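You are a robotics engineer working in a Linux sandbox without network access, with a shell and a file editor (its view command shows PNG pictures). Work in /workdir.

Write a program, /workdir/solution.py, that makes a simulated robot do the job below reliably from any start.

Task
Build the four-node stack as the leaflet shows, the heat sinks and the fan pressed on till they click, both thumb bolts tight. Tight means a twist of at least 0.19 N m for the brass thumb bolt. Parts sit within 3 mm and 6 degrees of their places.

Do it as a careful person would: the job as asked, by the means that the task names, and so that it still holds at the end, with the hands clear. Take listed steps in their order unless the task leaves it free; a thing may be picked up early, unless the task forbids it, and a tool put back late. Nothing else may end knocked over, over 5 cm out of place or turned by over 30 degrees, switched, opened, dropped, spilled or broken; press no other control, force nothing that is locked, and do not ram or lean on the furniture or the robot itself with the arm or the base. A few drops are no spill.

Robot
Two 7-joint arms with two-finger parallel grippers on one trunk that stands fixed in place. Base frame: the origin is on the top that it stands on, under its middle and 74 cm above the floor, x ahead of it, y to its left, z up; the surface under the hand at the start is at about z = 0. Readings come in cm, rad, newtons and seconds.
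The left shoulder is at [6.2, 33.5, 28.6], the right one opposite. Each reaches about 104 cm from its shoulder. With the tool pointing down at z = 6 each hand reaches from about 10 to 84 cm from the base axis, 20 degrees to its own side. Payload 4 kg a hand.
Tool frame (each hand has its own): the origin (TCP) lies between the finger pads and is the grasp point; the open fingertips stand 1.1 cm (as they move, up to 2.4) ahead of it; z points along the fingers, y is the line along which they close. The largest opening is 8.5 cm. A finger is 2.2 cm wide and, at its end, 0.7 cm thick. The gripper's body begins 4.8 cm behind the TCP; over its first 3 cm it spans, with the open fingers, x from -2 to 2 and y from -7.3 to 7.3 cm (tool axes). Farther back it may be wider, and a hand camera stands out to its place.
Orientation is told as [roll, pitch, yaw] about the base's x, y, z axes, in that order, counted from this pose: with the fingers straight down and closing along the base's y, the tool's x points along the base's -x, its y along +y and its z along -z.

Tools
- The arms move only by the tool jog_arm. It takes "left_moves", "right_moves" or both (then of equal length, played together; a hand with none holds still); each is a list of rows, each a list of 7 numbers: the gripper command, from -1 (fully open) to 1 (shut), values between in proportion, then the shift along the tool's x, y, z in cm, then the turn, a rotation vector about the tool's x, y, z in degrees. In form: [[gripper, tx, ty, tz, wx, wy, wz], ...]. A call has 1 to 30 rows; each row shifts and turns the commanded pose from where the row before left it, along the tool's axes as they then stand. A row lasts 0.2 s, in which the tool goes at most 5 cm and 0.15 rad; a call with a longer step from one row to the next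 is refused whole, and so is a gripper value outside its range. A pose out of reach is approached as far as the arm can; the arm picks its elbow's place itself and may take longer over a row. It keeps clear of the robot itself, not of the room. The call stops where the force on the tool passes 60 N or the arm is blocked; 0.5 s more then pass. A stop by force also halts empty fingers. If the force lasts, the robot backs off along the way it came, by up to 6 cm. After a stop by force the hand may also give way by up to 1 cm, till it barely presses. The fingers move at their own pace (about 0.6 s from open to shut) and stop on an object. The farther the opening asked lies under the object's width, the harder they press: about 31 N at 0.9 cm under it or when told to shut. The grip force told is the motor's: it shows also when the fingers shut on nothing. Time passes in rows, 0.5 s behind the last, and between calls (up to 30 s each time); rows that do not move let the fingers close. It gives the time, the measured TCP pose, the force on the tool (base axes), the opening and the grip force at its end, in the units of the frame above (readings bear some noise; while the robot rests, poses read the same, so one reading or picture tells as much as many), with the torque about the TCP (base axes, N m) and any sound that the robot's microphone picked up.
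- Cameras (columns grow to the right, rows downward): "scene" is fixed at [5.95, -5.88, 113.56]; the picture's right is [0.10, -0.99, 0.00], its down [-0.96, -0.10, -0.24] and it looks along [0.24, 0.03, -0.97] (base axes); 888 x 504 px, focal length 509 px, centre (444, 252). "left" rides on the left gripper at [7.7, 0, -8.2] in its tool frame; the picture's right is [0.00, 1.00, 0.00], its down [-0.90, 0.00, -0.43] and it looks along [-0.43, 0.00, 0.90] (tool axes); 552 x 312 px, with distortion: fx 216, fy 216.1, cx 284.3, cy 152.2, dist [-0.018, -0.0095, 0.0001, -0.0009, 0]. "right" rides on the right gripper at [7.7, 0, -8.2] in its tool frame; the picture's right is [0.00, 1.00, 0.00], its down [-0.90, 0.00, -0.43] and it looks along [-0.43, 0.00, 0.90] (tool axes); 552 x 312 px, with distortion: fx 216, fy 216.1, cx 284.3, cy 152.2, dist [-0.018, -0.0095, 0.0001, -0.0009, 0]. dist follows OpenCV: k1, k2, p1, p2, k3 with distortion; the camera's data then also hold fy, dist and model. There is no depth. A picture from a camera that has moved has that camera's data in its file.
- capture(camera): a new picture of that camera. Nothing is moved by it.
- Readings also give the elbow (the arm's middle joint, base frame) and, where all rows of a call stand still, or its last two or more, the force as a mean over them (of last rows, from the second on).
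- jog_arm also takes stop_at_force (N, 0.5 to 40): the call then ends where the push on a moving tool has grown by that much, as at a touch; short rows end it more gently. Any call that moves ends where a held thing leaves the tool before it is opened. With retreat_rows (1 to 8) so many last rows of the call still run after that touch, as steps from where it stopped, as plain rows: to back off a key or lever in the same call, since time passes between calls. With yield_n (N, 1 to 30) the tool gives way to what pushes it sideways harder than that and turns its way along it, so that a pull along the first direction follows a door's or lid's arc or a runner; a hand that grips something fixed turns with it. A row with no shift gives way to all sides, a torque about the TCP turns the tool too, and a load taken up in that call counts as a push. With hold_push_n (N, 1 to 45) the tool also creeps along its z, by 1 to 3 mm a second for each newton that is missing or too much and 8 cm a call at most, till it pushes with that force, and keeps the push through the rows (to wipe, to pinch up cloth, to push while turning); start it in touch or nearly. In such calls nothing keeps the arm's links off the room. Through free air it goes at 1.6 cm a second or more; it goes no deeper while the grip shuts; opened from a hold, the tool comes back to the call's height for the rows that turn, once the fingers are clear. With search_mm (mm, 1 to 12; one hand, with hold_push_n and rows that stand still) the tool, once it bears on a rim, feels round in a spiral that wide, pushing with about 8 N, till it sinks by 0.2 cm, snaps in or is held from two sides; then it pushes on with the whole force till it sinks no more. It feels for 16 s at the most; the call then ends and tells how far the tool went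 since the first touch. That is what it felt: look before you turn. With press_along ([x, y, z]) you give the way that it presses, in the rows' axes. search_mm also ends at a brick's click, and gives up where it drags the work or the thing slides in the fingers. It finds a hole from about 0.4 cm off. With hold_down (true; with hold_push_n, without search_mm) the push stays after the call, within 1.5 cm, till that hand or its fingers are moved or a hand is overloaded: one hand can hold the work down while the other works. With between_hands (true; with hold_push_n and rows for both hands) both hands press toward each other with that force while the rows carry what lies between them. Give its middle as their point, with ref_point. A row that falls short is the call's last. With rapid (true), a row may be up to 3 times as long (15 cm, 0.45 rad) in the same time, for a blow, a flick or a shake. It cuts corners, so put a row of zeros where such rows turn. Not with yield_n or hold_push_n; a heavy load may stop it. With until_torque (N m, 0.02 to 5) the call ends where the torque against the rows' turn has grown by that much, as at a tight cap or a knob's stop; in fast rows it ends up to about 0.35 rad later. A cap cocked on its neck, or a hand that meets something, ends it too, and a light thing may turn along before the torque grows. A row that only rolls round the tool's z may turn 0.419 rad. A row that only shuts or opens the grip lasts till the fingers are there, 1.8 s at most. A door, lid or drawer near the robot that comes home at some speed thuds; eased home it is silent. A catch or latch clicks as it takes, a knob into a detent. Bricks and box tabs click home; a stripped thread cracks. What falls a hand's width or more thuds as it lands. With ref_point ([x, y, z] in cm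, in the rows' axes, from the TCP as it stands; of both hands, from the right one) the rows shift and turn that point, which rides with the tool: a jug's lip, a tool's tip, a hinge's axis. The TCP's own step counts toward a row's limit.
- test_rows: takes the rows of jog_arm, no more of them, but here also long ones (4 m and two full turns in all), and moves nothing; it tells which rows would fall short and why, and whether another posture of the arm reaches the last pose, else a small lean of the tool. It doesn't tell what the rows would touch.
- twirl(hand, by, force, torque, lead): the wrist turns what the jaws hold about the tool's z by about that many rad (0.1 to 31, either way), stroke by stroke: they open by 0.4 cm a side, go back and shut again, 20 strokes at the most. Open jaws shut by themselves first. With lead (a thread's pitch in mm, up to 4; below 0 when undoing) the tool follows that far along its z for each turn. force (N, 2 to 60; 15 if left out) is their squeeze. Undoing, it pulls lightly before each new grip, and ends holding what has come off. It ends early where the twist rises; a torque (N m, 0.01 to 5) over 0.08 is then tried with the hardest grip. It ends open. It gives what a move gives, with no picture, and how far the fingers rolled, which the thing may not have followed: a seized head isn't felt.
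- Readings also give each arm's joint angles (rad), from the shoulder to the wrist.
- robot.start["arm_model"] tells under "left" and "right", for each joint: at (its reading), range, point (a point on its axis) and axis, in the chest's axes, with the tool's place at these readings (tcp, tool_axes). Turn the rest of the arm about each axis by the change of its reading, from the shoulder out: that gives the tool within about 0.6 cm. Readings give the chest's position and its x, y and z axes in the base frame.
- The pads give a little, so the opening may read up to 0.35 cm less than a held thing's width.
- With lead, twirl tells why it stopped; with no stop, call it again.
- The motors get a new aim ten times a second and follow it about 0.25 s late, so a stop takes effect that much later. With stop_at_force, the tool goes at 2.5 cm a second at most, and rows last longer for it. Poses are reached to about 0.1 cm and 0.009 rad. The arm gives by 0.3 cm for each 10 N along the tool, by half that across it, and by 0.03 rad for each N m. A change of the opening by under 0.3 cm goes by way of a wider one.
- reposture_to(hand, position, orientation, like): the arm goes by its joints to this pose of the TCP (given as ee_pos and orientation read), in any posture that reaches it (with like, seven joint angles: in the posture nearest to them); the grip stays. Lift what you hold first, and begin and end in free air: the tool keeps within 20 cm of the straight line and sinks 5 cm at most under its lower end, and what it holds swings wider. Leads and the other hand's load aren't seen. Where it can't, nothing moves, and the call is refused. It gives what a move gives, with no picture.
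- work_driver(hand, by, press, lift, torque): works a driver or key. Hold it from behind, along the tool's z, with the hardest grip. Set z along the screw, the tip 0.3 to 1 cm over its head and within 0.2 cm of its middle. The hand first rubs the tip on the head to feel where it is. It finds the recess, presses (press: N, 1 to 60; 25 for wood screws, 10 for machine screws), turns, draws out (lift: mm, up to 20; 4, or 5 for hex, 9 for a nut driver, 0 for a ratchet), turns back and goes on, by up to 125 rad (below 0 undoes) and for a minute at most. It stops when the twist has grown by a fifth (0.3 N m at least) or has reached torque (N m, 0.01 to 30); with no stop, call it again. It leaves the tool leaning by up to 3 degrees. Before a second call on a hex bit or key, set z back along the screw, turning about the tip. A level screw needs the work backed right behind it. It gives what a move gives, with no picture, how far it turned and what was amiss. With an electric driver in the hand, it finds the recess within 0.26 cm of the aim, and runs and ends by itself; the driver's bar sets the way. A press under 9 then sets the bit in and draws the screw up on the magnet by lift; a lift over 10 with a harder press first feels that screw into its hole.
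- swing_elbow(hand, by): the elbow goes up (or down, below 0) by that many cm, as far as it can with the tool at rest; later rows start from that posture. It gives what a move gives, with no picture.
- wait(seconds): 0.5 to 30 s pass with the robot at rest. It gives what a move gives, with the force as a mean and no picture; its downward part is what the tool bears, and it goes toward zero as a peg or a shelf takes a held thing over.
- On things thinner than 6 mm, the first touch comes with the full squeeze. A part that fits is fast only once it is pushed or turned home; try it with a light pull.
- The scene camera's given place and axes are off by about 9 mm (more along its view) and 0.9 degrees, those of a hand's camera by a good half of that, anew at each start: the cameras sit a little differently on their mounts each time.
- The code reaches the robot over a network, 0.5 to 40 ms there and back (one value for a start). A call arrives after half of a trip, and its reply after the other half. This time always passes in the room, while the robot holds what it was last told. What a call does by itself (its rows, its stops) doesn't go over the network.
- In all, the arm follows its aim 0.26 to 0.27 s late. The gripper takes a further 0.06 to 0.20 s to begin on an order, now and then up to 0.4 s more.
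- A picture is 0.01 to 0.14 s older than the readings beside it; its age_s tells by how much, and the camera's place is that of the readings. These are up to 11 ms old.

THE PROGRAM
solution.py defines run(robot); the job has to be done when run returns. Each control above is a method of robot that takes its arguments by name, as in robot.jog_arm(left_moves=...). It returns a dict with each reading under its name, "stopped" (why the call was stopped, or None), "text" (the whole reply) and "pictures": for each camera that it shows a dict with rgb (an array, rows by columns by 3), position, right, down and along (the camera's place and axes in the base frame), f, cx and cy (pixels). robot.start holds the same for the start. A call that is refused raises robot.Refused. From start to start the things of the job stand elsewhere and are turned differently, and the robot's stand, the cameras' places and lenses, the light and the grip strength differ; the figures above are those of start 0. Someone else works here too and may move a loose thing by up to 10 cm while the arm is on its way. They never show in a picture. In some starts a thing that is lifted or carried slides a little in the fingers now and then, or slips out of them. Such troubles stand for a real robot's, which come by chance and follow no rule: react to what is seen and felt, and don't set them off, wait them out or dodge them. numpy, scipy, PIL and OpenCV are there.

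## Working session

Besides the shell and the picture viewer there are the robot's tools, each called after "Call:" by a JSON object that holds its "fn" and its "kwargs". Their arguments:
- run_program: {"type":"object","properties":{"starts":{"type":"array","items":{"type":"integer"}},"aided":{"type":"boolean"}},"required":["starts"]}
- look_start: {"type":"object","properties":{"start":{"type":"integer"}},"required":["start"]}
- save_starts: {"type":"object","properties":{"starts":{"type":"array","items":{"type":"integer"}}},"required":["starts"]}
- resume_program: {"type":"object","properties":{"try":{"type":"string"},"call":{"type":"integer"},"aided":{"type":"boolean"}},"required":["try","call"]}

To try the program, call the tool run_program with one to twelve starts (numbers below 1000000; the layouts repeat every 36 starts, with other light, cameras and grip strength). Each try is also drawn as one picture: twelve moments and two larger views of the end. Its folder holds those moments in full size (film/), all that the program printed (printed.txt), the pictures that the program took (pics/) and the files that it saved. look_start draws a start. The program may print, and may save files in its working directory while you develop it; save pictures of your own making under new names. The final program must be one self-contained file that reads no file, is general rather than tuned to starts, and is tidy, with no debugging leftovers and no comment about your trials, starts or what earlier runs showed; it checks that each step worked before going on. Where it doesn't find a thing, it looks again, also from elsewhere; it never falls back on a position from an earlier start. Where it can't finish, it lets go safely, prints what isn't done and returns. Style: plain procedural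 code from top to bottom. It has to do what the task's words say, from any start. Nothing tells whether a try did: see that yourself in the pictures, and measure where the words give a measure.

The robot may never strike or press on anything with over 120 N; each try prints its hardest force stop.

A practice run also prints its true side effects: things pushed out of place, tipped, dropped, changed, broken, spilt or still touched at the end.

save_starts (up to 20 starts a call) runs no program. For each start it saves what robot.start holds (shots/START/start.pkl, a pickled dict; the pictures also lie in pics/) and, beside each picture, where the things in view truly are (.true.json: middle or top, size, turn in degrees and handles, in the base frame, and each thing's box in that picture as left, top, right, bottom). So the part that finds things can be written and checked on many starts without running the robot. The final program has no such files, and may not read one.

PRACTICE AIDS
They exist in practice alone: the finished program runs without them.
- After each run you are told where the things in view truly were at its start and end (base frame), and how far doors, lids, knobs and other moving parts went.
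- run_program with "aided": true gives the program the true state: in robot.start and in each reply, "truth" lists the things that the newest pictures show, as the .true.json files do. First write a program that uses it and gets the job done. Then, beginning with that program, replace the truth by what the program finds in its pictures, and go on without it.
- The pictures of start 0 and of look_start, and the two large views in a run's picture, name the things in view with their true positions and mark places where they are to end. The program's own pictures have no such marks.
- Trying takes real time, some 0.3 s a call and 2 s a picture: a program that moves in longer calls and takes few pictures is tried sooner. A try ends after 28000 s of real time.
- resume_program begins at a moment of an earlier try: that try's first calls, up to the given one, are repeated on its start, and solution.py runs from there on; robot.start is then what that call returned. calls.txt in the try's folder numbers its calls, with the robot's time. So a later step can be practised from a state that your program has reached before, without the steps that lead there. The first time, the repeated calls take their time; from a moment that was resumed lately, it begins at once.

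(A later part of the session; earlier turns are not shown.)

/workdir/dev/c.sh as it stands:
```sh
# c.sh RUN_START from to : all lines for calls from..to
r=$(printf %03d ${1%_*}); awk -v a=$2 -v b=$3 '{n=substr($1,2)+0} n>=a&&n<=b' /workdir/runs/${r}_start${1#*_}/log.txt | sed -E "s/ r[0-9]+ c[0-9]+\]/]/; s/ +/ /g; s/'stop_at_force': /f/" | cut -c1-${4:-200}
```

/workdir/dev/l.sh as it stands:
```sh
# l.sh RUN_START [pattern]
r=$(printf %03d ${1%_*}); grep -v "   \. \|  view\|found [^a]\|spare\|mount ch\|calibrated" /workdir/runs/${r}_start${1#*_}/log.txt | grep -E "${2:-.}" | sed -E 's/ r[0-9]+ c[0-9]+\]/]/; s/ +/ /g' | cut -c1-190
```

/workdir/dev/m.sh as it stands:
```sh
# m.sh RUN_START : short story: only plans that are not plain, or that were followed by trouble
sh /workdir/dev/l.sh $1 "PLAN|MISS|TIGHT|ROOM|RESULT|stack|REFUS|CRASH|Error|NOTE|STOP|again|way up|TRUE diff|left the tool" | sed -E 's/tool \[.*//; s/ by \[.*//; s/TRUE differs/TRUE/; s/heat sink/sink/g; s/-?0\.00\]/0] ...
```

Call:
{"fn": "run_program", "kwargs": {"starts": [358,394,334,333,341,345,324,336,347,348,351,355]}}

```text
start 358: the program ran to its end; ended at 1611 s after 809 calls; force stops 0; side effects: none; picture: runs/032_start358/film.png
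truly, at the start (base frame, cm): stack base middle [21.0, -22.1, 1.0], turned 70.0 degrees; blue deck middle [40.1, 11.8, 1.7], turned -94.0 degrees; node board middle [25.8, -37.4, 2.4], turned -90.0 degrees; silver drive middle [46.2, -30.5, 1.6], turned 0.0 degrees; green deck middle [22.0, -4.2, 1.7], turned -87.0 degrees; node board middle [21.6, -49.3, 2.2], turned 101.0 degrees; silver drive middle [46.2, -34.5, 1.6], turned 0.0 degrees; yellow deck middle [11.3, 14.7, 1.7], turned 95.0 degrees; node board middle [36.4, -38.2, 2.4], turned 15.0 degrees; silver drive middle [57.9, -57.7, 1.1], turned 74.0 degrees; red deck middle [40.0, -3.4, 1.7], turned -91.0 degrees; node board middle [38.1, -20.5, 1.6], turned 30.0 degrees; silver drive middle [46.2, -42.5, 1.6], turned 0.0 degrees; white roof middle [44.8, -18.2, 0.6], turned 80.0 degrees; black heat sink middle [15.4, -35.3, 0.7], turned -148.0 degrees; black heat sink middle [22.6, -59.4, 0.7], turned 10.0 degrees
truly, at the end (base frame, cm): stack base middle [25.0, -21.4, 1.0], turned 69.0 degrees; blue deck middle [25.0, -21.4, 3.1], turned 69.0 degrees; green deck middle [25.0, -21.3, 5.9], turned 69.0 degrees; node board middle [26.7, -21.9, 11.4], turned 69.0 degrees; yellow deck middle [25.0, -21.3, 8.7], turned 69.0 degrees; red deck middle [25.0, -21.4, 11.5], turned 69.0 degrees; white roof middle [25.0, -21.4, 13.1], turned 69.0 degrees; roof fan middle [25.0, -21.4, 13.9], turned -111.0 degrees; brass thumb bolt middle [31.1, -18.1, 8.1], turned 55.0 degrees; brass thumb bolt middle [19.0, -24.7, 8.1], turned 44.0 degrees
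The stack is built and both bolts are tight.

start 394: the program ran to its end; ended at 1865 s after 960 calls; force stops 0; side effects: none; picture: runs/032_start394/film.png
truly, at the start (base frame, cm): stack base middle [21.0, -22.1, 1.0], turned 70.0 degrees; blue deck middle [40.1, 11.8, 1.7], turned -94.0 degrees; node board middle [25.8, -37.4, 2.4], turned -90.0 degrees; silver drive middle [46.2, -30.5, 1.6], turned 0.0 degrees; green deck middle [22.0, -4.2, 1.7], turned -87.0 degrees; node board middle [21.6, -49.3, 2.2], turned 101.0 degrees; silver drive middle [46.2, -34.5, 1.6], turned 0.0 degrees; yellow deck middle [11.3, 14.7, 1.7], turned 95.0 degrees; node board middle [36.4, -38.2, 2.4], turned 15.0 degrees; silver drive middle [57.9, -57.7, 1.1], turned 74.0 degrees; red deck middle [40.0, -3.4, 1.7], turned -91.0 degrees; node board middle [38.1, -20.5, 1.6], turned 30.0 degrees; silver drive middle [46.2, -42.5, 1.6], turned 0.0 degrees; white roof middle [44.8, -18.2, 0.6], turned 80.0 degrees; black heat sink middle [15.4, -35.3, 0.7], turned -148.0 degrees; black heat sink middle [22.6, -59.4, 0.7], turned 10.0 degrees
truly, at the end (base frame, cm): stack base middle [23.9, -20.4, 1.0], turned 61.0 degrees; blue deck middle [23.9, -20.3, 3.1], turned 61.0 degrees; green deck middle [23.9, -20.3, 5.9], turned 61.0 degrees; yellow deck middle [23.9, -20.3, 8.7], turned 61.0 degrees; red deck middle [23.9, -20.3, 11.5], turned 61.0 degrees; white roof middle [23.9, -20.3, 13.1], turned 61.0 degrees; black heat sink middle [24.9, -22.2, 11.6], turned -118.0 degrees; roof fan middle [23.9, -20.3, 13.9], turned -119.0 degrees; brass thumb bolt middle [30.4, -18.0, 8.1], turned 43.0 degrees; brass thumb bolt middle [17.5, -22.8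, 8.1], turned 41.0 degrees
The stack is built and both bolts are tight.

start 334: the program ran to its end; ended at 1276 s after 640 calls; force stops 0; side effects: none; picture: runs/032_start334/film.png
truly, at the start (base frame, cm): stack base middle [25.6, -28.7, 1.0], turned -86.0 degrees; blue deck middle [40.3, 2.2, 1.7], turned -80.0 degrees; node board middle [13.5, -42.5, 2.0], turned -162.0 degrees; silver drive middle [46.3, -39.2, 1.6], turned 10.0 degrees; green deck middle [25.3, -12.9, 1.7], turned -94.0 degrees; node board middle [19.4, -55.9, 2.6], turned 31.0 degrees; silver drive middle [46.9, -43.1, 1.6], turned 10.0 degrees; yellow deck middle [13.8, 3.8, 1.7], turned -115.0 degrees; node board middle [27.7, -45.8, 2.4], turned 11.0 degrees; silver drive middle [47.6, -47.1, 1.6], turned 10.0 degrees; red deck middle [44.0, -13.2, 1.7], turned -91.0 degrees; node board middle [44.1, -64.8, 1.5], turned 126.0 degrees; silver drive middle [33.6, -69.5, 1.1], turned -12.0 degrees; white roof middle [44.3, -28.4, 0.6], turned -13.0 degrees; black heat sink middle [17.3, -68.4, 0.7], turned -133.0 degrees; black heat sink middle [38.0, -63.2, 0.7], turned -152.0 degrees
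truly, at the end (base frame, cm): stack base middle [28.0, -28.9, 1.0], turned -88.0 degrees; blue deck middle [28.0, -28.9, 3.1], turned -88.0 degrees; green deck middle [28.0, -28.9, 5.9], turned -88.0 degrees; yellow deck middle [28.0, -28.9, 8.7], turned -88.0 degrees; red deck middle [28.0, -28.9, 11.5], turned -88.0 degrees; white roof middle [28.0, -28.9, 13.1], turned -88.0 degrees; roof fan middle [28.0, -28.9, 13.9], turned 2.0 degrees; brass thumb bolt middle [32.3, -23.5, 8.1], turned -108.0 degrees; brass thumb bolt middle [23.7, -34.3, 8.1], turned -104.0 degrees
The stack is built and both bolts are tight.

start 333: the program ran to its end; ended at 1480 s after 773 calls; force stops 0; side effects: none; picture: runs/032_start333/film.png
truly, at the start (base frame, cm): stack base middle [24.4, -21.0, 1.0], turned -92.0 degrees; blue deck middle [37.7, 11.6, 1.7], turned -90.0 degrees; node board middle [21.5, -32.2, 1.8], turned 2.0 degrees; silver drive middle [46.4, -32.3, 1.6], turned -1.0 degrees; green deck middle [20.5, -3.6, 1.7], turned -71.0 degrees; node board middle [20.5, -44.2, 1.8], turned 137.0 degrees; silver drive middle [45.2, -29.7, 1.1], turned -179.0 degrees; yellow deck middle [13.6, 15.0, 1.7], turned 108.0 degrees; node board middle [45.1, -52.7, 0.8], turned 92.0 degrees; silver drive middle [46.2, -40.3, 1.6], turned -1.0 degrees; red deck middle [37.4, -3.8, 1.7], turned -89.0 degrees; node board middle [44.2, -23.6, 2.1], turned -84.0 degrees; silver drive middle [46.2, -44.3, 1.6], turned -1.0 degrees; white roof middle [41.8, -20.8, 0.6], turned 9.0 degrees; black heat sink middle [40.9, -50.4, 0.7], turned -92.0 degrees; black heat sink middle [29.9, -58.5, 0.7], turned 107.0 degrees
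truly, at the end (base frame, cm): stack base middle [24.3, -21.1, 1.0], turned -93.0 degrees; blue deck middle [24.4, -21.1, 3.1], turned -93.0 degrees; green deck middle [24.4, -21.1, 5.9], turned -93.0 degrees; node board middle [22.7, -21.2, 11.4], turned -93.0 degrees; yellow deck middle [24.4, -21.2, 8.7], turned -93.0 degrees; red deck middle [24.4, -21.2, 11.5], turned -93.0 degrees; white roof middle [24.4, -21.2, 13.1], turned -93.0 degrees; black heat sink middle [22.8, -19.9, 11.6], turned 88.0 degrees; roof fan middle [24.4, -21.2, 13.9], turned 87.0 degrees; brass thumb bolt middle [29.1, -16.1, 8.1], turned -124.0 degrees; brass thumb bolt middle [19.6, -26.1, 8.1], turned -123.0 degrees
The stack is built and both bolts are tight.

start 341: the program ran to its end; ended at 1433 s after 725 calls; force stops 0; side effects: none; picture: runs/032_start341/film.png
truly, at the start (base frame, cm): stack base middle [20.1, -21.5, 1.0], turned -166.0 degrees; blue deck middle [44.6, 10.5, 1.7], turned -102.0 degrees; node board middle [35.0, -54.8, 1.9], turned 163.0 degrees; silver drive middle [57.2, -59.5, 1.1], turned -170.0 degrees; green deck middle [15.1, -3.5, 1.7], turned -69.0 degrees; node board middle [20.6, -55.2, 1.8], turned -154.0 degrees; silver drive middle [45.1, -47.4, 1.1], turned -129.0 degrees; yellow deck middle [17.7, 15.7, 1.7], turned -175.0 degrees; node board middle [17.0, -37.8, 0.8], turned -80.0 degrees; silver drive middle [45.6, -38.4, 1.6], turned 1.0 degrees; red deck middle [35.2, -5.0, 1.7], turned -9.0 degrees; node board middle [45.2, -22.2, 1.9], turned 155.0 degrees; silver drive middle [66.2, -56.2, 1.1], turned 83.0 degrees; white roof middle [44.7, -19.5, 0.6], turned -92.0 degrees; black heat sink middle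 [28.3, -58.2, 0.7], turned 111.0 degrees; black heat sink middle [45.5, -58.0, 0.7], turned -66.0 degrees
truly, at the end (base frame, cm): stack base middle [20.0, -21.5, 1.0], turned -165.0 degrees; blue deck middle [20.0, -21.5, 3.1], turned -165.0 degrees; node board middle [19.4, -19.9, 8.6], turned -165.0 degrees; green deck middle [20.0, -21.5, 5.9], turned -165.0 degrees; node board middle [19.5, -19.9, 5.8], turned -165.0 degrees; yellow deck middle [20.0, -21.5, 8.7], turned -165.0 degrees; node board middle [19.4, -19.9, 11.4], turned -165.0 degrees; red deck middle [20.0, -21.5, 11.5], turned -165.0 degrees; node board middle [19.5, -19.9, 3.0], turned -165.0 degrees; white roof middle [20.0, -21.5, 13.1], turned -165.0 degrees; roof fan middle [20.0, -21.5, 13.9], turned 15.0 degrees; brass thumb bolt middle [13.8, -18.5, 8.1], turned -169.0 degrees; brass thumb bolt middle [26.2, -24.5, 8.1], turned 176.0 degrees
The stack is built and both bolts are tight.

start 345: the program ran to its end; ended at 1628 s after 783 calls; force stops 0; side effects: none; picture: runs/032_start345/film.png
truly, at the start (base frame, cm): stack base middle [24.6, -18.5, 1.0], turned -94.0 degrees; blue deck middle [35.5, 11.6, 1.7], turned -88.0 degrees; node board middle [11.7, -49.1, 0.8], turned 27.0 degrees; silver drive middle [41.9, -29.2, 1.6], turned -1.0 degrees; green deck middle [18.7, -2.6, 1.7], turned -89.0 degrees; node board middle [18.3, -60.0, 0.8], turned 23.0 degrees; silver drive middle [61.9, -43.7, 1.1], turned 163.0 degrees; yellow deck middle [17.2, 12.2, 1.7], turned -93.0 degrees; node board middle [23.8, -33.7, 2.4], turned -23.0 degrees; silver drive middle [41.7, -37.2, 1.6], turned -1.0 degrees; red deck middle [39.6, -4.8, 1.7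], turned 84.0 degrees; node board middle [11.9, -19.3, 0.8], turned 71.0 degrees; silver drive middle [63.8, -49.8, 1.1], turned -137.0 degrees; white roof middle [39.4, -19.8, 0.6], turned -5.0 degrees; black heat sink middle [39.2, -62.7, 0.7], turned 151.0 degrees; black heat sink middle [54.9, -49.7, 0.7], turned 44.0 degrees
truly, at the end (base frame, cm): stack base middle [24.5, -18.6, 1.0], turned -94.0 degrees; blue deck middle [24.4, -18.6, 3.1], turned -95.0 degrees; green deck middle [24.4, -18.6, 5.9], turned -94.0 degrees; node board middle [22.7, -18.5, 11.4], turned -94.0 degrees; yellow deck middle [24.4, -18.6, 8.7], turned -94.0 degrees; red deck middle [24.4, -18.6, 11.5], turned -95.0 degrees; white roof middle [24.4, -18.6, 13.1], turned -95.0 degrees; black heat sink middle [22.8, -17.2, 11.6], turned 85.0 degrees; roof fan middle [24.4, -18.6, 13.9], turned 176.0 degrees; brass thumb bolt middle [29.3, -13.7, 8.1], turned -156.0 degrees; brass thumb bolt middle [19.6, -23.5, 8.1], turned -133.0 degrees
The stack is built and both bolts are tight.

start 324: the program ran to its end; ended at 1341 s after 649 calls; force stops 0; side effects: none; picture: runs/032_start324/film.png
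truly, at the start (base frame, cm): stack base middle [25.5, -1.1, 1.0], turned -4.0 degrees; blue deck middle [41.5, 30.1, 1.7], turned -88.0 degrees; node board middle [16.6, -17.8, 0.8], turned -35.0 degrees; silver drive middle [34.0, 11.9, 1.1], turned 71.0 degrees; green deck middle [16.3, 16.6, 1.7], turned -101.0 degrees; node board middle [22.5, -35.2, 2.2], turned 114.0 degrees; silver drive middle [40.6, -19.6, 1.1], turned -90.0 degrees; yellow deck middle [26.4, 31.4, 1.7], turned -90.0 degrees; node board middle [34.3, -39.3, 0.8], turned -12.0 degrees; silver drive middle [47.7, -18.6, 1.6], turned 3.0 degrees; red deck middle [45.6, 14.6, 1.7], turned 179.0 degrees; node board middle [31.5, -19.3, 2.4], turned -37.0 degrees; silver drive middle [46.1, -35.3, 1.1], turned -102.0 degrees; white roof middle [43.9, 1.0, 0.6], turned -94.0 degrees; black heat sink middle [11.0, -26.9, 0.7], turned -96.0 degrees; black heat sink middle [59.8, -28.7, 0.7], turned 47.0 degrees
truly, at the end (base frame, cm): stack base middle [25.5, -1.1, 1.0], turned -4.0 degrees; blue deck middle [25.6, -1.1, 3.1], turned -4.0 degrees; green deck middle [25.6, -1.1, 5.9], turned -4.0 degrees; node board middle [25.6, -2.8, 11.4], turned -4.0 degrees; yellow deck middle [25.6, -1.1, 8.7], turned -4.0 degrees; red deck middle [25.6, -1.1, 11.5], turned -4.0 degrees; white roof middle [25.6, -1.1, 13.1], turned -4.0 degrees; black heat sink middle [24.3, -2.7, 11.6], turned 175.0 degrees; roof fan middle [25.6, -1.1, 13.9], turned -94.0 degrees; brass thumb bolt middle [20.6, 3.7, 8.1], turned -37.0 degrees; brass thumb bolt middle [30.4, -5.9, 8.1], turned -39.0 degrees
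The stack is built and both bolts are tight.

start 336: the program ran to its end; ended at 1763 s after 811 calls; force stops 0; side effects: none; picture: runs/032_start336/film.png
truly, at the start (base frame, cm): stack base middle [23.0, -14.6, 1.0], turned -89.0 degrees; blue deck middle [37.5, 17.8, 1.7], turned -91.0 degrees; node board middle [17.1, -28.9, 2.4], turned 103.0 degrees; silver drive middle [60.0, -42.4, 1.1], turned -155.0 degrees; green deck middle [14.8, 1.9, 1.7], turned -101.0 degrees; node board middle [15.6, -42.5, 2.0], turned -150.0 degrees; silver drive middle [42.0, -28.5, 1.6], turned 1.0 degrees; yellow deck middle [22.7, 17.0, 1.7], turned -93.0 degrees; node board middle [30.4, -28.0, 2.1], turned 23.0 degrees; silver drive middle [35.4, -37.9, 0.6], turned 94.0 degrees; red deck middle [33.8, 0.7, 1.7], turned -92.0 degrees; node board middle [38.3, -49.6, 2.0], turned -110.0 degrees; silver drive middle [58.3, -53.2, 1.1], turned 35.0 degrees; white roof middle [41.2, -14.6, 0.6], turned -94.0 degrees; black heat sink middle [61.3, -47.7, 0.7], turned -86.0 degrees; black heat sink middle [20.1, -53.1, 0.7], turned 96.0 degrees
truly, at the end (base frame, cm): stack base middle [22.9, -14.6, 1.0], turned -89.0 degrees; blue deck middle [22.9, -14.6, 3.1], turned -89.0 degrees; green deck middle [23.0, -14.6, 5.9], turned -89.0 degrees; node board middle [21.2, -14.7, 11.4], turned -89.0 degrees; yellow deck middle [22.9, -14.6, 8.7], turned -89.0 degrees; red deck middle [22.9, -14.6, 11.5], turned -89.0 degrees; white roof middle [22.9, -14.6, 13.1], turned -89.0 degrees; black heat sink middle [21.2, -13.5, 11.6], turned 92.0 degrees; roof fan middle [22.9, -14.6, 13.9], turned -88.0 degrees; brass thumb bolt middle [27.3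, -9.3, 8.1], turned -114.0 degrees; brass thumb bolt middle [18.6, -19.9, 8.1], turned -106.0 degrees
The stack is built and both bolts are tight.

start 347: the program ran to its end; ended at 1328 s after 663 calls; force stops 0; side effects: none; picture: runs/032_start347/film.png
truly, at the start (base frame, cm): stack base middle [25.8, 1.3, 1.0], turned -66.0 degrees; blue deck middle [44.8, 31.2, 1.7], turned -67.0 degrees; node board middle [17.1, -16.2, 1.2], turned -69.0 degrees; silver drive middle [66.2, -27.9, 1.1], turned 0.0 degrees; green deck middle [19.0, 17.8, 1.7], turned 4.0 degrees; node board middle [16.1, -32.5, 1.8], turned 101.0 degrees; silver drive middle [52.9, -18.6, 1.1], turned 94.0 degrees; yellow deck middle [20.8, 34.7, 1.7], turned -81.0 degrees; node board middle [30.1, -18.6, 2.4], turned -29.0 degrees; silver drive middle [62.4, -39.6, 1.1], turned -155.0 degrees; red deck middle [45.1, 15.0, 1.7], turned -100.0 degrees; node board middle [35.6, -33.2, 2.1], turned -96.0 degrees; silver drive middle [46.1, -32.9, 1.1], turned 48.0 degrees; white roof middle [46.1, -0.1, 0.6], turned -84.0 degrees; black heat sink middle [59.9, -33.3, 0.7], turned 126.0 degrees; black heat sink middle [50.9, -39.8, 0.7], turned -1.0 degrees
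truly, at the end (base frame, cm): stack base middle [25.8, 1.3, 1.0], turned -66.0 degrees; blue deck middle [25.9, 1.3, 3.1], turned -66.0 degrees; green deck middle [25.9, 1.3, 5.9], turned -66.0 degrees; node board middle [24.4, 0.6, 11.4], turned -66.0 degrees; yellow deck middle [25.9, 1.3, 8.7], turned -66.0 degrees; red deck middle [25.9, 1.3, 11.5], turned -66.0 degrees; white roof middle [25.9, 1.3, 13.1], turned -66.0 degrees; black heat sink middle [23.9, 1.8, 11.6], turned -66.0 degrees; roof fan middle [25.9, 1.3, 13.9], turned -66.0 degrees; brass thumb bolt middle [27.7, 7.9, 8.1], turned -72.0 degrees; brass thumb bolt middle [23.9, -5.4, 8.1], turned -78.0 degrees
The stack is built and both bolts are tight.

start 348: the program ran to its end; ended at 1382 s after 689 calls; force stops 0; side effects: none; picture: runs/032_start348/film.png
truly, at the start (base frame, cm): stack base middle [25.9, -16.8, 1.0], turned 146.0 degrees; blue deck middle [41.8, 17.4, 1.7], turned -89.0 degrees; node board middle [21.7, -33.0, 2.3], turned -95.0 degrees; silver drive middle [46.0, -25.0, 1.6], turned 3.0 degrees; green deck middle [22.8, 1.4, 1.7], turned 86.0 degrees; node board middle [19.0, -44.1, 1.9], turned 160.0 degrees; silver drive middle [44.7, -45.5, 1.1], turned -175.0 degrees; yellow deck middle [27.7, 18.0, 1.7], turned -95.0 degrees; node board middle [34.6, -32.4, 2.4], turned -90.0 degrees; silver drive middle [33.6, -57.1, 1.1], turned 151.0 degrees; red deck middle [38.1, 1.0, 1.7], turned -80.0 degrees; node board middle [24.7, -54.9, 0.8], turned 93.0 degrees; silver drive middle [62.7, -43.6, 1.1], turned 10.0 degrees; white roof middle [44.7, -14.5, 0.6], turned -92.0 degrees; black heat sink middle [39.9, -54.5, 0.7], turned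 70.0 degrees; black heat sink middle [31.4, -52.3, 0.7], turned 9.0 degrees
truly, at the end (base frame, cm): stack base middle [25.9, -16.7, 1.0], turned 147.0 degrees; blue deck middle [25.9, -16.8, 3.1], turned 147.0 degrees; green deck middle [25.9, -16.8, 5.9], turned 147.0 degrees; yellow deck middle [25.9, -16.8, 8.7], turned 147.0 degrees; red deck middle [25.9, -16.8, 11.5], turned 147.0 degrees; white roof middle [25.9, -16.7, 13.1], turned 147.0 degrees; roof fan middle [25.9, -16.7, 13.9], turned 57.0 degrees; brass thumb bolt middle [27.8, -23.3, 8.1], turned 135.0 degrees; brass thumb bolt middle [23.9, -10.1, 8.1], turned 137.0 degrees
The stack is built and both bolts are tight.

start 351: the program ran to its end; ended at 1553 s after 749 calls; force stops 0; side effects: none; picture: runs/032_start351/film.png
truly, at the start (base frame, cm): stack base middle [19.4, -13.9, 1.0], turned -3.0 degrees; blue deck middle [43.5, 17.3, 1.7], turned -80.0 degrees; node board middle [16.8, -31.7, 0.8], turned -61.0 degrees; silver drive middle [45.6, -26.0, 1.6], turned 2.0 degrees; green deck middle [22.4, 1.3, 1.7], turned 169.0 degrees; node board middle [43.7, -50.2, 0.8], turned 90.0 degrees; silver drive middle [45.7, -30.0, 1.6], turned 2.0 degrees; yellow deck middle [16.9, 20.2, 1.7], turned -175.0 degrees; node board middle [30.2, -27.1, 2.0], turned 84.0 degrees; silver drive middle [45.9, -34.0, 1.6], turned 2.0 degrees; red deck middle [42.4, 1.7, 1.7], turned 2.0 degrees; node board middle [46.4, -41.9, 1.6], turned 2.0 degrees; silver drive middle [64.2, -44.2, 1.1], turned -173.0 degrees; white roof middle [44.5, -14.9, 0.6], turned -90.0 degrees; black heat sink middle [50.3, -57.0, 0.7], turned 92.0 degrees; black heat sink middle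 [17.6, -54.6, 0.7], turned 116.0 degrees
truly, at the end (base frame, cm): stack base middle [19.4, -13.9, 1.0], turned -2.0 degrees; blue deck middle [19.5, -14.0, 3.1], turned -2.0 degrees; green deck middle [19.5, -14.0, 5.9], turned -2.0 degrees; yellow deck middle [19.5, -14.0, 8.7], turned -2.0 degrees; red deck middle [19.5, -14.0, 11.5], turned -2.0 degrees; node board middle [19.5, -15.7, 11.4], turned -2.0 degrees; white roof middle [19.5, -14.0, 13.1], turned -2.0 degrees; black heat sink middle [18.3, -15.6, 11.6], turned -2.0 degrees; roof fan middle [19.5, -14.0, 13.9], turned 178.0 degrees; brass thumb bolt middle [14.4, -9.3, 8.1], turned -35.0 degrees; brass thumb bolt middle [24.5, -18.6, 8.1], turned -22.0 degrees
The stack is built and both bolts are tight.

start 355: the program ran to its end; ended at 1476 s after 676 calls; force stops 0; side effects: none; picture: runs/032_start355/film.png
truly, at the start (base frame, cm): stack base middle [27.2, -0.8, 1.0], turned -88.0 degrees; blue deck middle [44.1, 31.2, 1.7], turned -82.0 degrees; node board middle [24.4, -15.8, 2.4], turned -135.0 degrees; silver drive middle [46.2, -10.5, 1.6], turned 0.0 degrees; green deck middle [25.7, 15.9, 1.7], turned -119.0 degrees; node board middle [26.6, -32.7, 2.8], turned 76.0 degrees; silver drive middle [46.2, -14.5, 1.6], turned 0.0 degrees; yellow deck middle [21.5, 32.8, 1.7], turned 172.0 degrees; node board middle [44.4, -1.2, 1.9], turned 93.0 degrees; silver drive middle [40.4, -17.5, 1.1], turned 95.0 degrees; red deck middle [41.7, 16.8, 1.7], turned -88.0 degrees; node board middle [45.8, -39.3, 0.8], turned 83.0 degrees; silver drive middle [41.7, -28.3, 1.1], turned 61.0 degrees; white roof middle [44.1, 2.1, 0.6], turned -94.0 degrees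; black heat sink middle [47.9, -30.1, 0.7], turned 125.0 degrees; black heat sink middle [54.6, -40.7, 0.7], turned 80.0 degrees
truly, at the end (base frame, cm): stack base middle [27.1, -1.0, 1.0], turned -88.0 degrees; blue deck middle [27.1, -1.0, 3.1], turned -87.0 degrees; green deck middle [27.1, -1.0, 5.9], turned -87.0 degrees; yellow deck middle [27.2, -1.0, 8.7], turned -87.0 degrees; red deck middle [27.2, -1.0, 11.5], turned -87.0 degrees; node board middle [25.5, -1.2, 11.4], turned -87.0 degrees; white roof middle [27.2, -1.0, 13.1], turned -87.0 degrees; black heat sink middle [25.4, 0.1, 11.6], turned 93.0 degrees; roof fan middle [27.2, -1.0, 13.9], turned -177.0 degrees; brass thumb bolt middle [31.3, 4.4, 8.1], turned -117.0 degrees; brass thumb bolt middle [22.9, -6.4, 8.1], turned -105.0 degrees
The stack is built and both bolts are tight.
```

```bash
cd /workdir && python dev/audit.py 32; cat dev/audit.py; for d in runs/032_*; do echo "$d $(grep ROOM $d/log.txt | cut -c1-90 | tr '\n' '|')"; done
```

```text
324 snap 5 miss 1 slip 1 thud 1 slid 2 det 1 push 0 surv 0 ref 1 | 1719r:-0.06 1740Fr:-0.09 1763Fr:-0.01 g25.8 | 1696r:-0.05 1724Fr:-0.11 1730Fr:-0.08 g25.6
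333 snap 5 miss 1 slip 0 thud 0 slid 3 det 4 push 0 surv 0 ref 0 | 1704r:-0.04 1728Fr:0.03 1747Fr:0.02 g30.1 | 1695r:-0.04 1723Fr:-0.09 1724Fr:-0.05 g29.8
334 snap 5 miss 0 slip 0 thud 0 slid 4 det 1 push 0 surv 0 ref 0 | 1707r:-0.09 1734Fr:-0.08 1739Fr:-0.08 g37.7 | 1691r:-0.02 1722Fr:-0.14 1722Fr:-0.21 g37.8
336 snap 5 miss 0 slip 0 thud 0 slid 2 det 4 push 0 surv 0 ref 0 | 1786r:-0.02 1796Fr:-0.07 1807Fr:-0.03 g21.3 | 1808r:-0.03 1831Fr:-0.04 1854Fr:-0.11 g21.6
341 snap 5 miss 0 slip 0 thud 0 slid 2 det 3 push 0 surv 0 ref 0 | 1707r:-0.08 1739Fr:-0.09 1751Fr:-0.17 g31.9 | 1696r:-0.11 1722Fr:-0.05 1723Fr:-0.05 g32.0
345 snap 5 miss 1 slip 0 thud 0 slid 0 det 4 push 1 surv 0 ref 0 | 1775r:-0.08 1791Fr:-0.09 1815Fr:-0.08 g26.6 | 1781r:-0.05 1799Fr:-0.11 1819Fr:-0.06 g26.6
347 snap 5 miss 0 slip 0 thud 0 slid 5 det 3 push 0 surv 0 ref 0 | 1697r:-0.1 1734Fr:-0.07 1741Fr:-0.08 g38.9 | 1693r:-0.08 1725Fr:-0.1 1728Fr:-0.02 g39.0
348 snap 5 miss 0 slip 0 thud 0 slid 0 det 3 push 0 surv 0 ref 0 | 1708r:-0.06 1729Fr:-0.06 1729Fr:-0.07 g36.7 | 1699r:-0.06 1728Fr:0.08 1728Fr:-0.13 g36.7
351 snap 5 miss 3 slip 3 thud 0 slid 1 det 5 push 0 surv 0 ref 0 | 1712r:-0.06 1734Fr:-0.09 1766Fr:0.0 g34.1 | 1688r:-0.04 1717Fr:-0.07 1718Fr:-0.1 g34.8
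355 snap 5 miss 1 slip 0 thud 0 slid 2 det 1 push 2 surv 0 ref 0 | 1705r:-0.04 1725Fr:-0.13 1730Fr:-0.2 g40.5 | 1691r:-0.07 1719Fr:-0.16 1723Fr:-0.1 g41.1
358 snap 5 miss 0 slip 0 thud 0 slid 1 det 3 push 0 surv 0 ref 0 | 1712r:-0.07 1734Fr:-0.07 1758Fr:-0.05 g24.2 | 1755r:-0.01 1774Fr:-0.01 1797Fr:-0.02 g24.2
394 snap 5 miss 3 slip 0 thud 1 slid 3 det 3 push 0 surv 0 ref 0 | 1702r:-0.04 1735Fr:-0.12 1742Fr:-0.02 g24.8 | 1690r:-0.09 1724Fr:-0.08 1727Fr:-0.04 g24.9
import glob,re,sys
for d in sorted(glob.glob(f'/workdir/runs/{int(sys.argv[1]):03d}_*')):
    L=open(d+'/log.txt').read()
    fin=[]
    for seg in L.split('TIGHTEN')[1:]:
        s=re.findall(r'stroke (\d+) (\w+) (\w+) \[.*?\] (\S+) (\S+)',seg); k=re.findall(r'knob .*',seg)
        fin.append(' '.join(f"{a}{'F' if b=='True' else ''}{'r' if c=='True' else ''}:{t}" for a,b,c,t,f in s[-3:])+f' g{s[-1][4]}' if s else 'none')
    print(d[-3:],'snap',L.count('heard: snap'),'miss',L.count('MISS'),'slip',L.count('left the tool'),'thud',L.count('thud'),'slid',L.count('SLID'),'det',L.count(' detour '),'push',L.count(' push '),'surv',L.count('NOTE survey'),'ref',L.count('REFUSED'),'|',' | '.join(fin))
runs/032_start324 [55 73s r270 c42] ROOM 4.0 0.0|
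runs/032_start333 [63 114s r335 c57] ROOM 8.266335190523247 0.0|
runs/032_start334 [54 73s r258 c41] ROOM 32.0 0.0|[54 73s r352 c81] ROOM 9.998773971775444 [4.15 0.   0.  ]|[71 137s r413 c81] ROOM 5.049024040217164 2.4758582166816527|
runs/032_start336 [77 157s r394 c71] ROOM 4.747739062406713 0.0|
runs/032_start341 [54 68s r274 c42] ROOM 8.26504173014034 0.0|
runs/032_start345 [54 70s r263 c41] ROOM 6.991453900656081 0.0|
runs/032_start347 [55 72s r266 c42] ROOM 4.0 0.0|
runs/032_start348 [54 72s r263 c42] ROOM 4.0 0.0|
runs/032_start351 [54 75s r259 c42] ROOM 4.0 0.0|
runs/032_start355 [63 117s r340 c57] ROOM 4.0 0.0|
runs/032_start358 [55 70s r270 c40] ROOM 32.0 0.0|[55 70s r361 c71] ROOM 19.311497023661374 [4.59 2.65 0.  ]|[71 128s r411 c72] ROOM 32.0 0.0|[71 128s r441 c100] ROOM 19.32010403269173 [4.68 2.7  0.  ]|[93 201s r505 c101] ROOM 32.0 1.4204428598412329|[93 201s r537 c128] ROOM 16.185995816950317 [ 4.03 -0.71  0.  ]|[111 258s r580 c129] ROOM 32.0 3.8662956052410653|[111 258s r600 c148] ROOM 14.9102041209228 [0.71 1.94 0.  ]|
runs/032_start394 [67 120s r330 c52] ROOM 32.0 0.0|[67 120s r382 c80] ROOM 18.386568784022003 [4.63 2.68 0.  ]|[87 191s r448 c81] ROOM 32.0 2.015856628345458|[87 191s r467 c100] ROOM 18.175986706164974 [ 3.41 -0.6   0.  ]|[106 247s r516 c101] ROOM 32.0 2.817021246231205|[106 247s r541 c122] ROOM 15.34920107625631 [1.35 2.34 0.  ]|[124 303s r581 c122] ROOM 10.811443366784154 3.442977366153015|
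```

```bash
cd /workdir; grep -n "stroke 17[3-9]\|stroke 18" runs/032_start358/log.txt | head; sh dev/c.sh 32_358 786 800 260
```

```text
836:[724 1417s r1909 c187] stroke 1734 True True [-0.6  0.2 -0.7] -0.07 24.7
841:[728 1427s r1933 c187] stroke 1758 True True [-0.3  0.1 -0.2] -0.05 24.2
919:[790 1578s r2162 c187] stroke 1740 True False [-1.2  1.1  0.9] 0.08 25.0
924:[794 1583s r2169 c187] stroke 1755 False True [-0.9  2.4  1.1] -0.01 10.9
929:[798 1592s r2187 c187] stroke 1774 True True [ 0.  -0.4 -0.3] -0.01 24.6
934:[802 1601s r2208 c187] stroke 1797 True True [-0.3  0.   0.7] -0.02 24.2
[786 1565s] . jog_a l [ 31.06 -18.08 16.56] [ 0. -0.2 -140.8] F [0.1 0.2 0.9] o 2.4 {'until_torque': 0.1} stopped in row 7 (left hand): the torque grew by the amount asked; the commanded pose is now the measured one
[786 1568s] stroke 1700 False True [0.1 0.2 0.9] 0.06 9.8
[787 1568s] . jog_a l [ 31.06 -18.08 16.56] [ 0. -0.2 -140.8] F [-0.3 -0.1 0.9] o 3.37 
[788 1569s] . jog_a l [ 31.03 -18.27 16.59] [ 0.1 -0.3 -89.9] F [ 0.4 -0.5 -1.2] o 3.37 
[789 1571s] . jog_a l [ 31.03 -18.26 16.59] [ 0.1 -0.3 -89.9] F [-0.8 0.5 -0.4] o 2.49 
[790 1572s] . jog_a l [ 31.02 -18.14 16.58] [ -0.1 0. -129.7] F [-1.2 1.1 0.9] o 2.43 {'until_torque': 0.27}
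[790 1578s] stroke 1740 True False [-1.2 1.1 0.9] 0.08 25.0
[791 1578s] . jog_a l [ 31.08 -18.2 16.55] [ -0.1 0. -130.2] F [-0.7 0.4 0.2] o 3.42 
[792 1580s] . jog_a l [ 31.12 -18.25 16.63] [ -0.1 0. -90. ] F [ 0.3 -0.1 0.8] o 3.42 
[793 1581s] . jog_a l [ 31.05 -18.14 16.63] [ -0.2 0.1 -90. ] F [-2.1 1.6 0. ] o 2.48 
[794 1582s] . jog_a l [ 31.02 -18.28 16.6 ] [ -0.1 0.1 -105.4] F [-0.9 2.4 1.1] o 2.43 {'until_torque': 0.1} stopped in row 4 (left hand): the torque grew by the amount asked; the commanded pose is now the measured one
[794 1583s] stroke 1755 False True [-0.9 2.4 1.1] -0.01 10.9
[795 1583s] . jog_a l [ 30.96 -18.33 16.59] [ -0.1 0.1 -104.9] F [ 0.4 -0.5 -0.5] o 3.38 
[796 1585s] . jog_a l [ 31.11 -18.19 16.55] [ 0.2 0. -89.5] F [0.4 0.9 0.6] o 3.38 
[797 1586s] . jog_a l [ 31.04 -18.19 16.55] [ 0.1 0. -89.6] F [-1.3 0.5 0.1] o 2.48 
[798 1587s] . jog_a l [ 31. -18.23 16.55] [ 0.2 -0.1 -108.7] F [ 0. -0.4 -0.3] o 2.41 {'until_torque': 0.25} stopped in row 16 (left hand): the torque grew by the amount asked; the commanded pose is now the measured one
[798 1592s] stroke 1774 True True [ 0. -0.4 -0.3] -0.01 24.6
[799 1592s] . jog_a l [ 31. -18.23 16.55] [ 0.2 -0.1 -108.7] F [-0.1 -0.2 0.2] o 3.44 
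[800 1593s] . jog_a l [ 31.18 -18.12 16.54] [ 0.2 -0.1 -90. ] F [ 0.1 0.7 -0.3] o 3.44 
```

```bash
cd /workdir && sh dev/c.sh 32_358 55 130 170 | grep -v "view\|repos"; sh dev/m.sh 32_394 170 | head -40
```

```text
[55 70s] calibrated left 1097 853 [-0.22 0.65 0.65] [0.03 0.27 0.7 ]
[55 70s] calibrated right 645 508 [ 0.19 -0.24 0.95] [0.06 0. 0.22]
[55 70s] found leaflet [0.67 0.52] [54.50 -21.03 0.54] yaw 0.0 tilt 29.9
[55 70s] found leaflet [0.57 0.36] [54.49 40.88 0.64] yaw -0.0 tilt 29.7
[55 70s] found blue deck 0.38 [40.14 11.76 -0.00] yaw -94.0 tilt 0.0
[55 70s] spare blue deck 0.09 [40.03 -3.43 -0.00] yaw -91.4 tilt 0.0
[55 70s] found green deck 0.34 [22.02 -4.19 -0.00] yaw -87.0 tilt 0.0
[55 70s] spare green deck 0.09 [40.03 -3.43 -0.00] yaw -91.4 tilt 0.0
[55 70s] found yellow deck 0.35 [11.32 14.67 -0.00] yaw 95.2 tilt 0.0
[55 70s] spare yellow deck 0.09 [40.03 -3.43 -0.00] yaw -91.4 tilt 0.0
[55 70s] found red deck 0.43 [40.03 -3.43 -0.00] yaw -91.4 tilt 0.0
[55 70s] found roof 0.25 [44.77 -18.15 -0.00] yaw 80.3 tilt 0.0
[55 70s] found fan 0.47 [55.69 8.98 -0.00] yaw 82.4 tilt 0.0
[55 70s] found base 0.4 [21.07 -22.08 -0.00] yaw 70.4 tilt 0.0
[55 70s] spare base 0.12 [48.28 -35.64 -0.00] yaw 90.1 tilt 0.0
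[55 70s] spare base 0.11 [48.28 -35.65 -0.00] yaw -90.0 tilt 0.0
[55 70s] spare base 0.11 [34.88 -41.09 0.00] yaw 179.9 tilt 0.0
[55 70s] spare base 0.08 [35.18 -40.48 0.00] yaw 90.6 tilt 0.0
[55 70s] mount change [-0.02 0.04 -0.05 -0.02 0.04 0.01] [-0.03 0.08 -0.15 -0.01 0.04 -0.05]
[55 70s] mount change [-0.01 -0.02 0.01 -0.02 0. -0.01] [-0. -0.01 0.01 -0. 0. -0.01]
[55 70s] found mat 0.23 [30.26 -43.48 -0.00] yaw -179.9 tilt 0.0
[55 70s] found rack 0.37 [46.26 -36.48 0.00] yaw 0.1 tilt 0.0
[55 70s] found board 0.26 [25.86 -37.40 1.58] yaw -89.8 tilt 0.5
[55 70s] found board 0.21 [38.22 -20.62 0.80] yaw 29.6 tilt 11.1
[55 70s] found board 0.21 [36.45 -38.18 1.59] yaw 14.5 tilt 0.3
[55 70s] found board 0.19 [22.04 -49.33 1.49] yaw 101.5 tilt 24.1
[55 70s] found bolt 0.31 [46.75 -53.25 0.51] yaw -0.0 tilt 0.2
[55 70s] found bolt 0.28 [47.01 -48.09 0.53] yaw 0.0 tilt 0.5
[55 70s] found holder 0.42 [46.90 -50.59 0.00] yaw 87.7 tilt 0.0
[55 70s] found heat sink 0.37 [15.41 -35.23 0.00] yaw 32.9 tilt 0.0
[55 70s] found heat sink 0.33 [58.56 -48.60 -0.00] yaw 40.8 tilt 0.0
[55 70s] found heat sink 0.32 [37.50 -58.00 -0.00] yaw 3.4 tilt 0.0
[55 70s] found heat sink 0.29 [22.71 -59.45 -0.00] yaw 10.4 tilt 0.0
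[55 70s] found drive 0.28 [46.25 -34.52 0.50] yaw 0.1 tilt 0.0
[55 70s] found drive 0.26 [46.25 -30.51 0.50] yaw 0.2 tilt 0.0
[55 70s] found drive 0.24 [57.94 -57.66 -0.00] yaw 74.3 tilt 0.0
[55 70s] found drive 0.21 [46.26 -42.56 0.50] yaw 0.6 tilt 0.0
[55 70s] ROOM 32.0 0.0
[55 70s] ROOM 19.311497023661374 [4.59 2.65 0. ]
[56 70s] . jog_a r [ 30.27 -40.36 63.25] [ 16.8 19.1 -154.1] F [-0.5 0.4 -0.8] o 0.0 
[62 114s] last look base 0.0 [0. 0. 0. 0. 0. 0.]
[71 128s] ROOM 32.0 0.0
[71 128s] ROOM 19.32010403269173 [4.68 2.7 0. ]
[72 128s] . jog_a l [30.27 40.41 63.26] [-23.5 9.7 128. ] F [-0.8 0.1 0.5] o 0.01 
[78 171s] last look base 0.52 [-0.33 0.17 0. -0. 0. -0.07]
[79 171s] . jog_a l [ 11.56 -26.48 2.95] [ 21.4 -29.3 -148.2] F [ 0.4 0.8 -0.3] o 0.01 {f6}
[80 174s] . jog_a l [ 13.41 -25.17 3.67] [ 22.5 -32. -150.4] F [-0.1 0.9 0.2] o 0.01 {f25} TOUCH
[81 177s] . jog_a l [ 12.81 -25.37 3.7 ] [ 22.5 -31.9 -150.3] F [ 0.3 -0.2 0.4] o 0.01 
[82 178s] . jog_a l [ 11.98 -24. 8.4 ] [ 22.5 -31.9 -150.3] F [-0.4 0.4 -0.3] o 0.01 {f15}
[93 201s] NOTE moved base 0.46 [21.03 -22.11 -0.00] yaw 70.3 tilt 0.0 [22.28 -21.37 -0.00] yaw 69.7 tilt 0.0
[93 201s] ROOM 32.0 1.4204428598412329
[93 201s] ROOM 16.185995816950317 [ 4.03 -0.71 0. ]
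[94 201s] . jog_a l [ 19.38 -17.37 14.38] [-17.9 0.1 40.2] F [-0.7 0.4 0.4] o 0.01 
[97 233s] last look base 0.44 [ 0.38 0.08 0. -0. -0. 0.04]
[98 233s] . jog_a l [ 14.17 -19.25 2.82] [-0.5 20.8 73. ] F [0.2 0.1 0.9] o 0.01 {f6}
[99 236s] . jog_a l [ 17.44 -19.77 2.7 ] [ 0.3 20.9 72.9] F [-7.2 3. 1.9] o 0.01 {f25}
[100 239s] . jog_a l [ 17.42 -19.78 2.69] [-0.2 20.9 73.1] F [-2.5 2.7 0.8] o 0.01 
[101 240s] . jog_a l [ 17.45 -19.86 7.84] [-0.4 21. 73.1] F [-0.3 -0.1 0.3] o 0.01 {f15}
[111 258s] NOTE moved base 0.48 [22.29 -21.33 -0.00] yaw 69.7 tilt 0.0 [24.91 -21.83 -0.00] yaw 68.7 tilt 0.0
[111 258s] ROOM 32.0 3.8662956052410653
[111 258s] ROOM 14.9102041209228 [0.71 1.94 0. ]
[112 258s] . jog_a l [ 27.24 -22.09 14.38] [18. 0. 59.8] F [ 0.3 0.3 -1. ] o 0.01 
[115 282s] last look base 0.34 [ 0.28 0.51 -0. -0. -0. 0.05]
[116 282s] . jog_a l [ 21.98 -30.11 2.54] [ 0.8 5.6 72.9] F [0. 0.1 0.4] o 0.01 {f6}
[117 285s] . jog_a l [ 22.24 -28.77 2.96] [ 0.6 6.6 72.5] F [-2.6 -9.3 -1.2] o 0.01 {f25}
[118 286s] . jog_a l [ 22.3 -28.84 2.89] [ 0.8 5.8 72.8] F [-1.4 -1.8 2.7] o 0.01 
[119 287s] . jog_a l [ 22.66 -28.89 7.61] [ 0.7 5.6 72.9] F [0.2 0.1 0.1] o 0.01 {f15}
[128 305s] NOTE moved base 0.47 [24.87 -21.79 -0.00] yaw 68.7 tilt 0.0 [25.00 -21.32 -0.00] yaw 68.3 tilt 0.0
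[128 305s] PLAN blue deck seat left 0.7 [40.16 11.77 -0.00] yaw -94.0 tilt 0.0 tool [0.00 3.90 2.87] yaw 0.0 tilt 180.0 2.6 
[129 305s] . jog_a l [ 25.25 -19.67 15.05] [ 0.1 -14.9 -100.2] F [-0.1 0.6 -1. ] o 2.59 
[67]   ag drive 13 0.32 [46.14 -42.42 0.32] y-179 tilt 0.5
[67] ROOM 32.0 0.0
[67] ROOM 18.38 [4.63 2.68 0. ]
[87] NOTE moved base 0.44 [21.05 -22.08 0] y70 [22.51 -20.70 0] y60
[87] ROOM 32.0 2.01
[87] ROOM 18.17 [ 3.41 -0.6 0. ]
[106] NOTE moved base 0.48 [22.56 -20.72 0] y60 [23.60 -20.96 0] y62
[106] ROOM 32.0 2.81
[106] ROOM 15.34 [1.35 2.34 0. ]
[124] NOTE moved base 0.49 [23.67 -20.95 0] y62 [24.00 -20.34 0] y61
[124] ROOM 10.81 3.44
[261] PLAN sink detour right 3.9 [37.36 -57.94 0] y3 to [47.45 12.57 0] y6 
[285]   ag sink 13 0.39 [47.40 12.55 0] y6
[373] PLAN sink detour right 5.5 [22.59 -59.36 0] y10 to [48.71 12.15 0] y104 
[400]   ag sink 13 0.5 [48.24 12.10 0] y103
[400] PLAN sink seat left 0.8 [48.24 12.10 0] y103 
[411] MISS
[420]   ag sink 13 0.38 [42.03 7.56 0] y97
[476] PLAN drive seat right 3.5 [46.14 -42.42 0.32] y-179 tilt 0.5 
[517] MISS
[526]   ag drive 13 0.2 [14.96 4.97 -0.23] y40 tilt 0.3
[535]   ag drive 27 0.23 [14.96 4.96 -0.23] y40 tilt 0.3
[535] PLAN drive seat left 1.1 [14.96 4.96 -0.23] y40 tilt 0.3 
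[548] MISS
[557]   ag drive 13 0.26 [14.84 4.96 0] y63
[566] way up drive 0.27 -0.27
[584] PLAN sink detour right 6.3 [15.35 -35.17 0] y32 to [43.28 -6.84 0] y40 
[609]   ag sink 13 0.44 [43.07 -6.53 0] y39
[700] TIGHTEN left 40
[892] TIGHTEN left 150
[960] RESULT []
```

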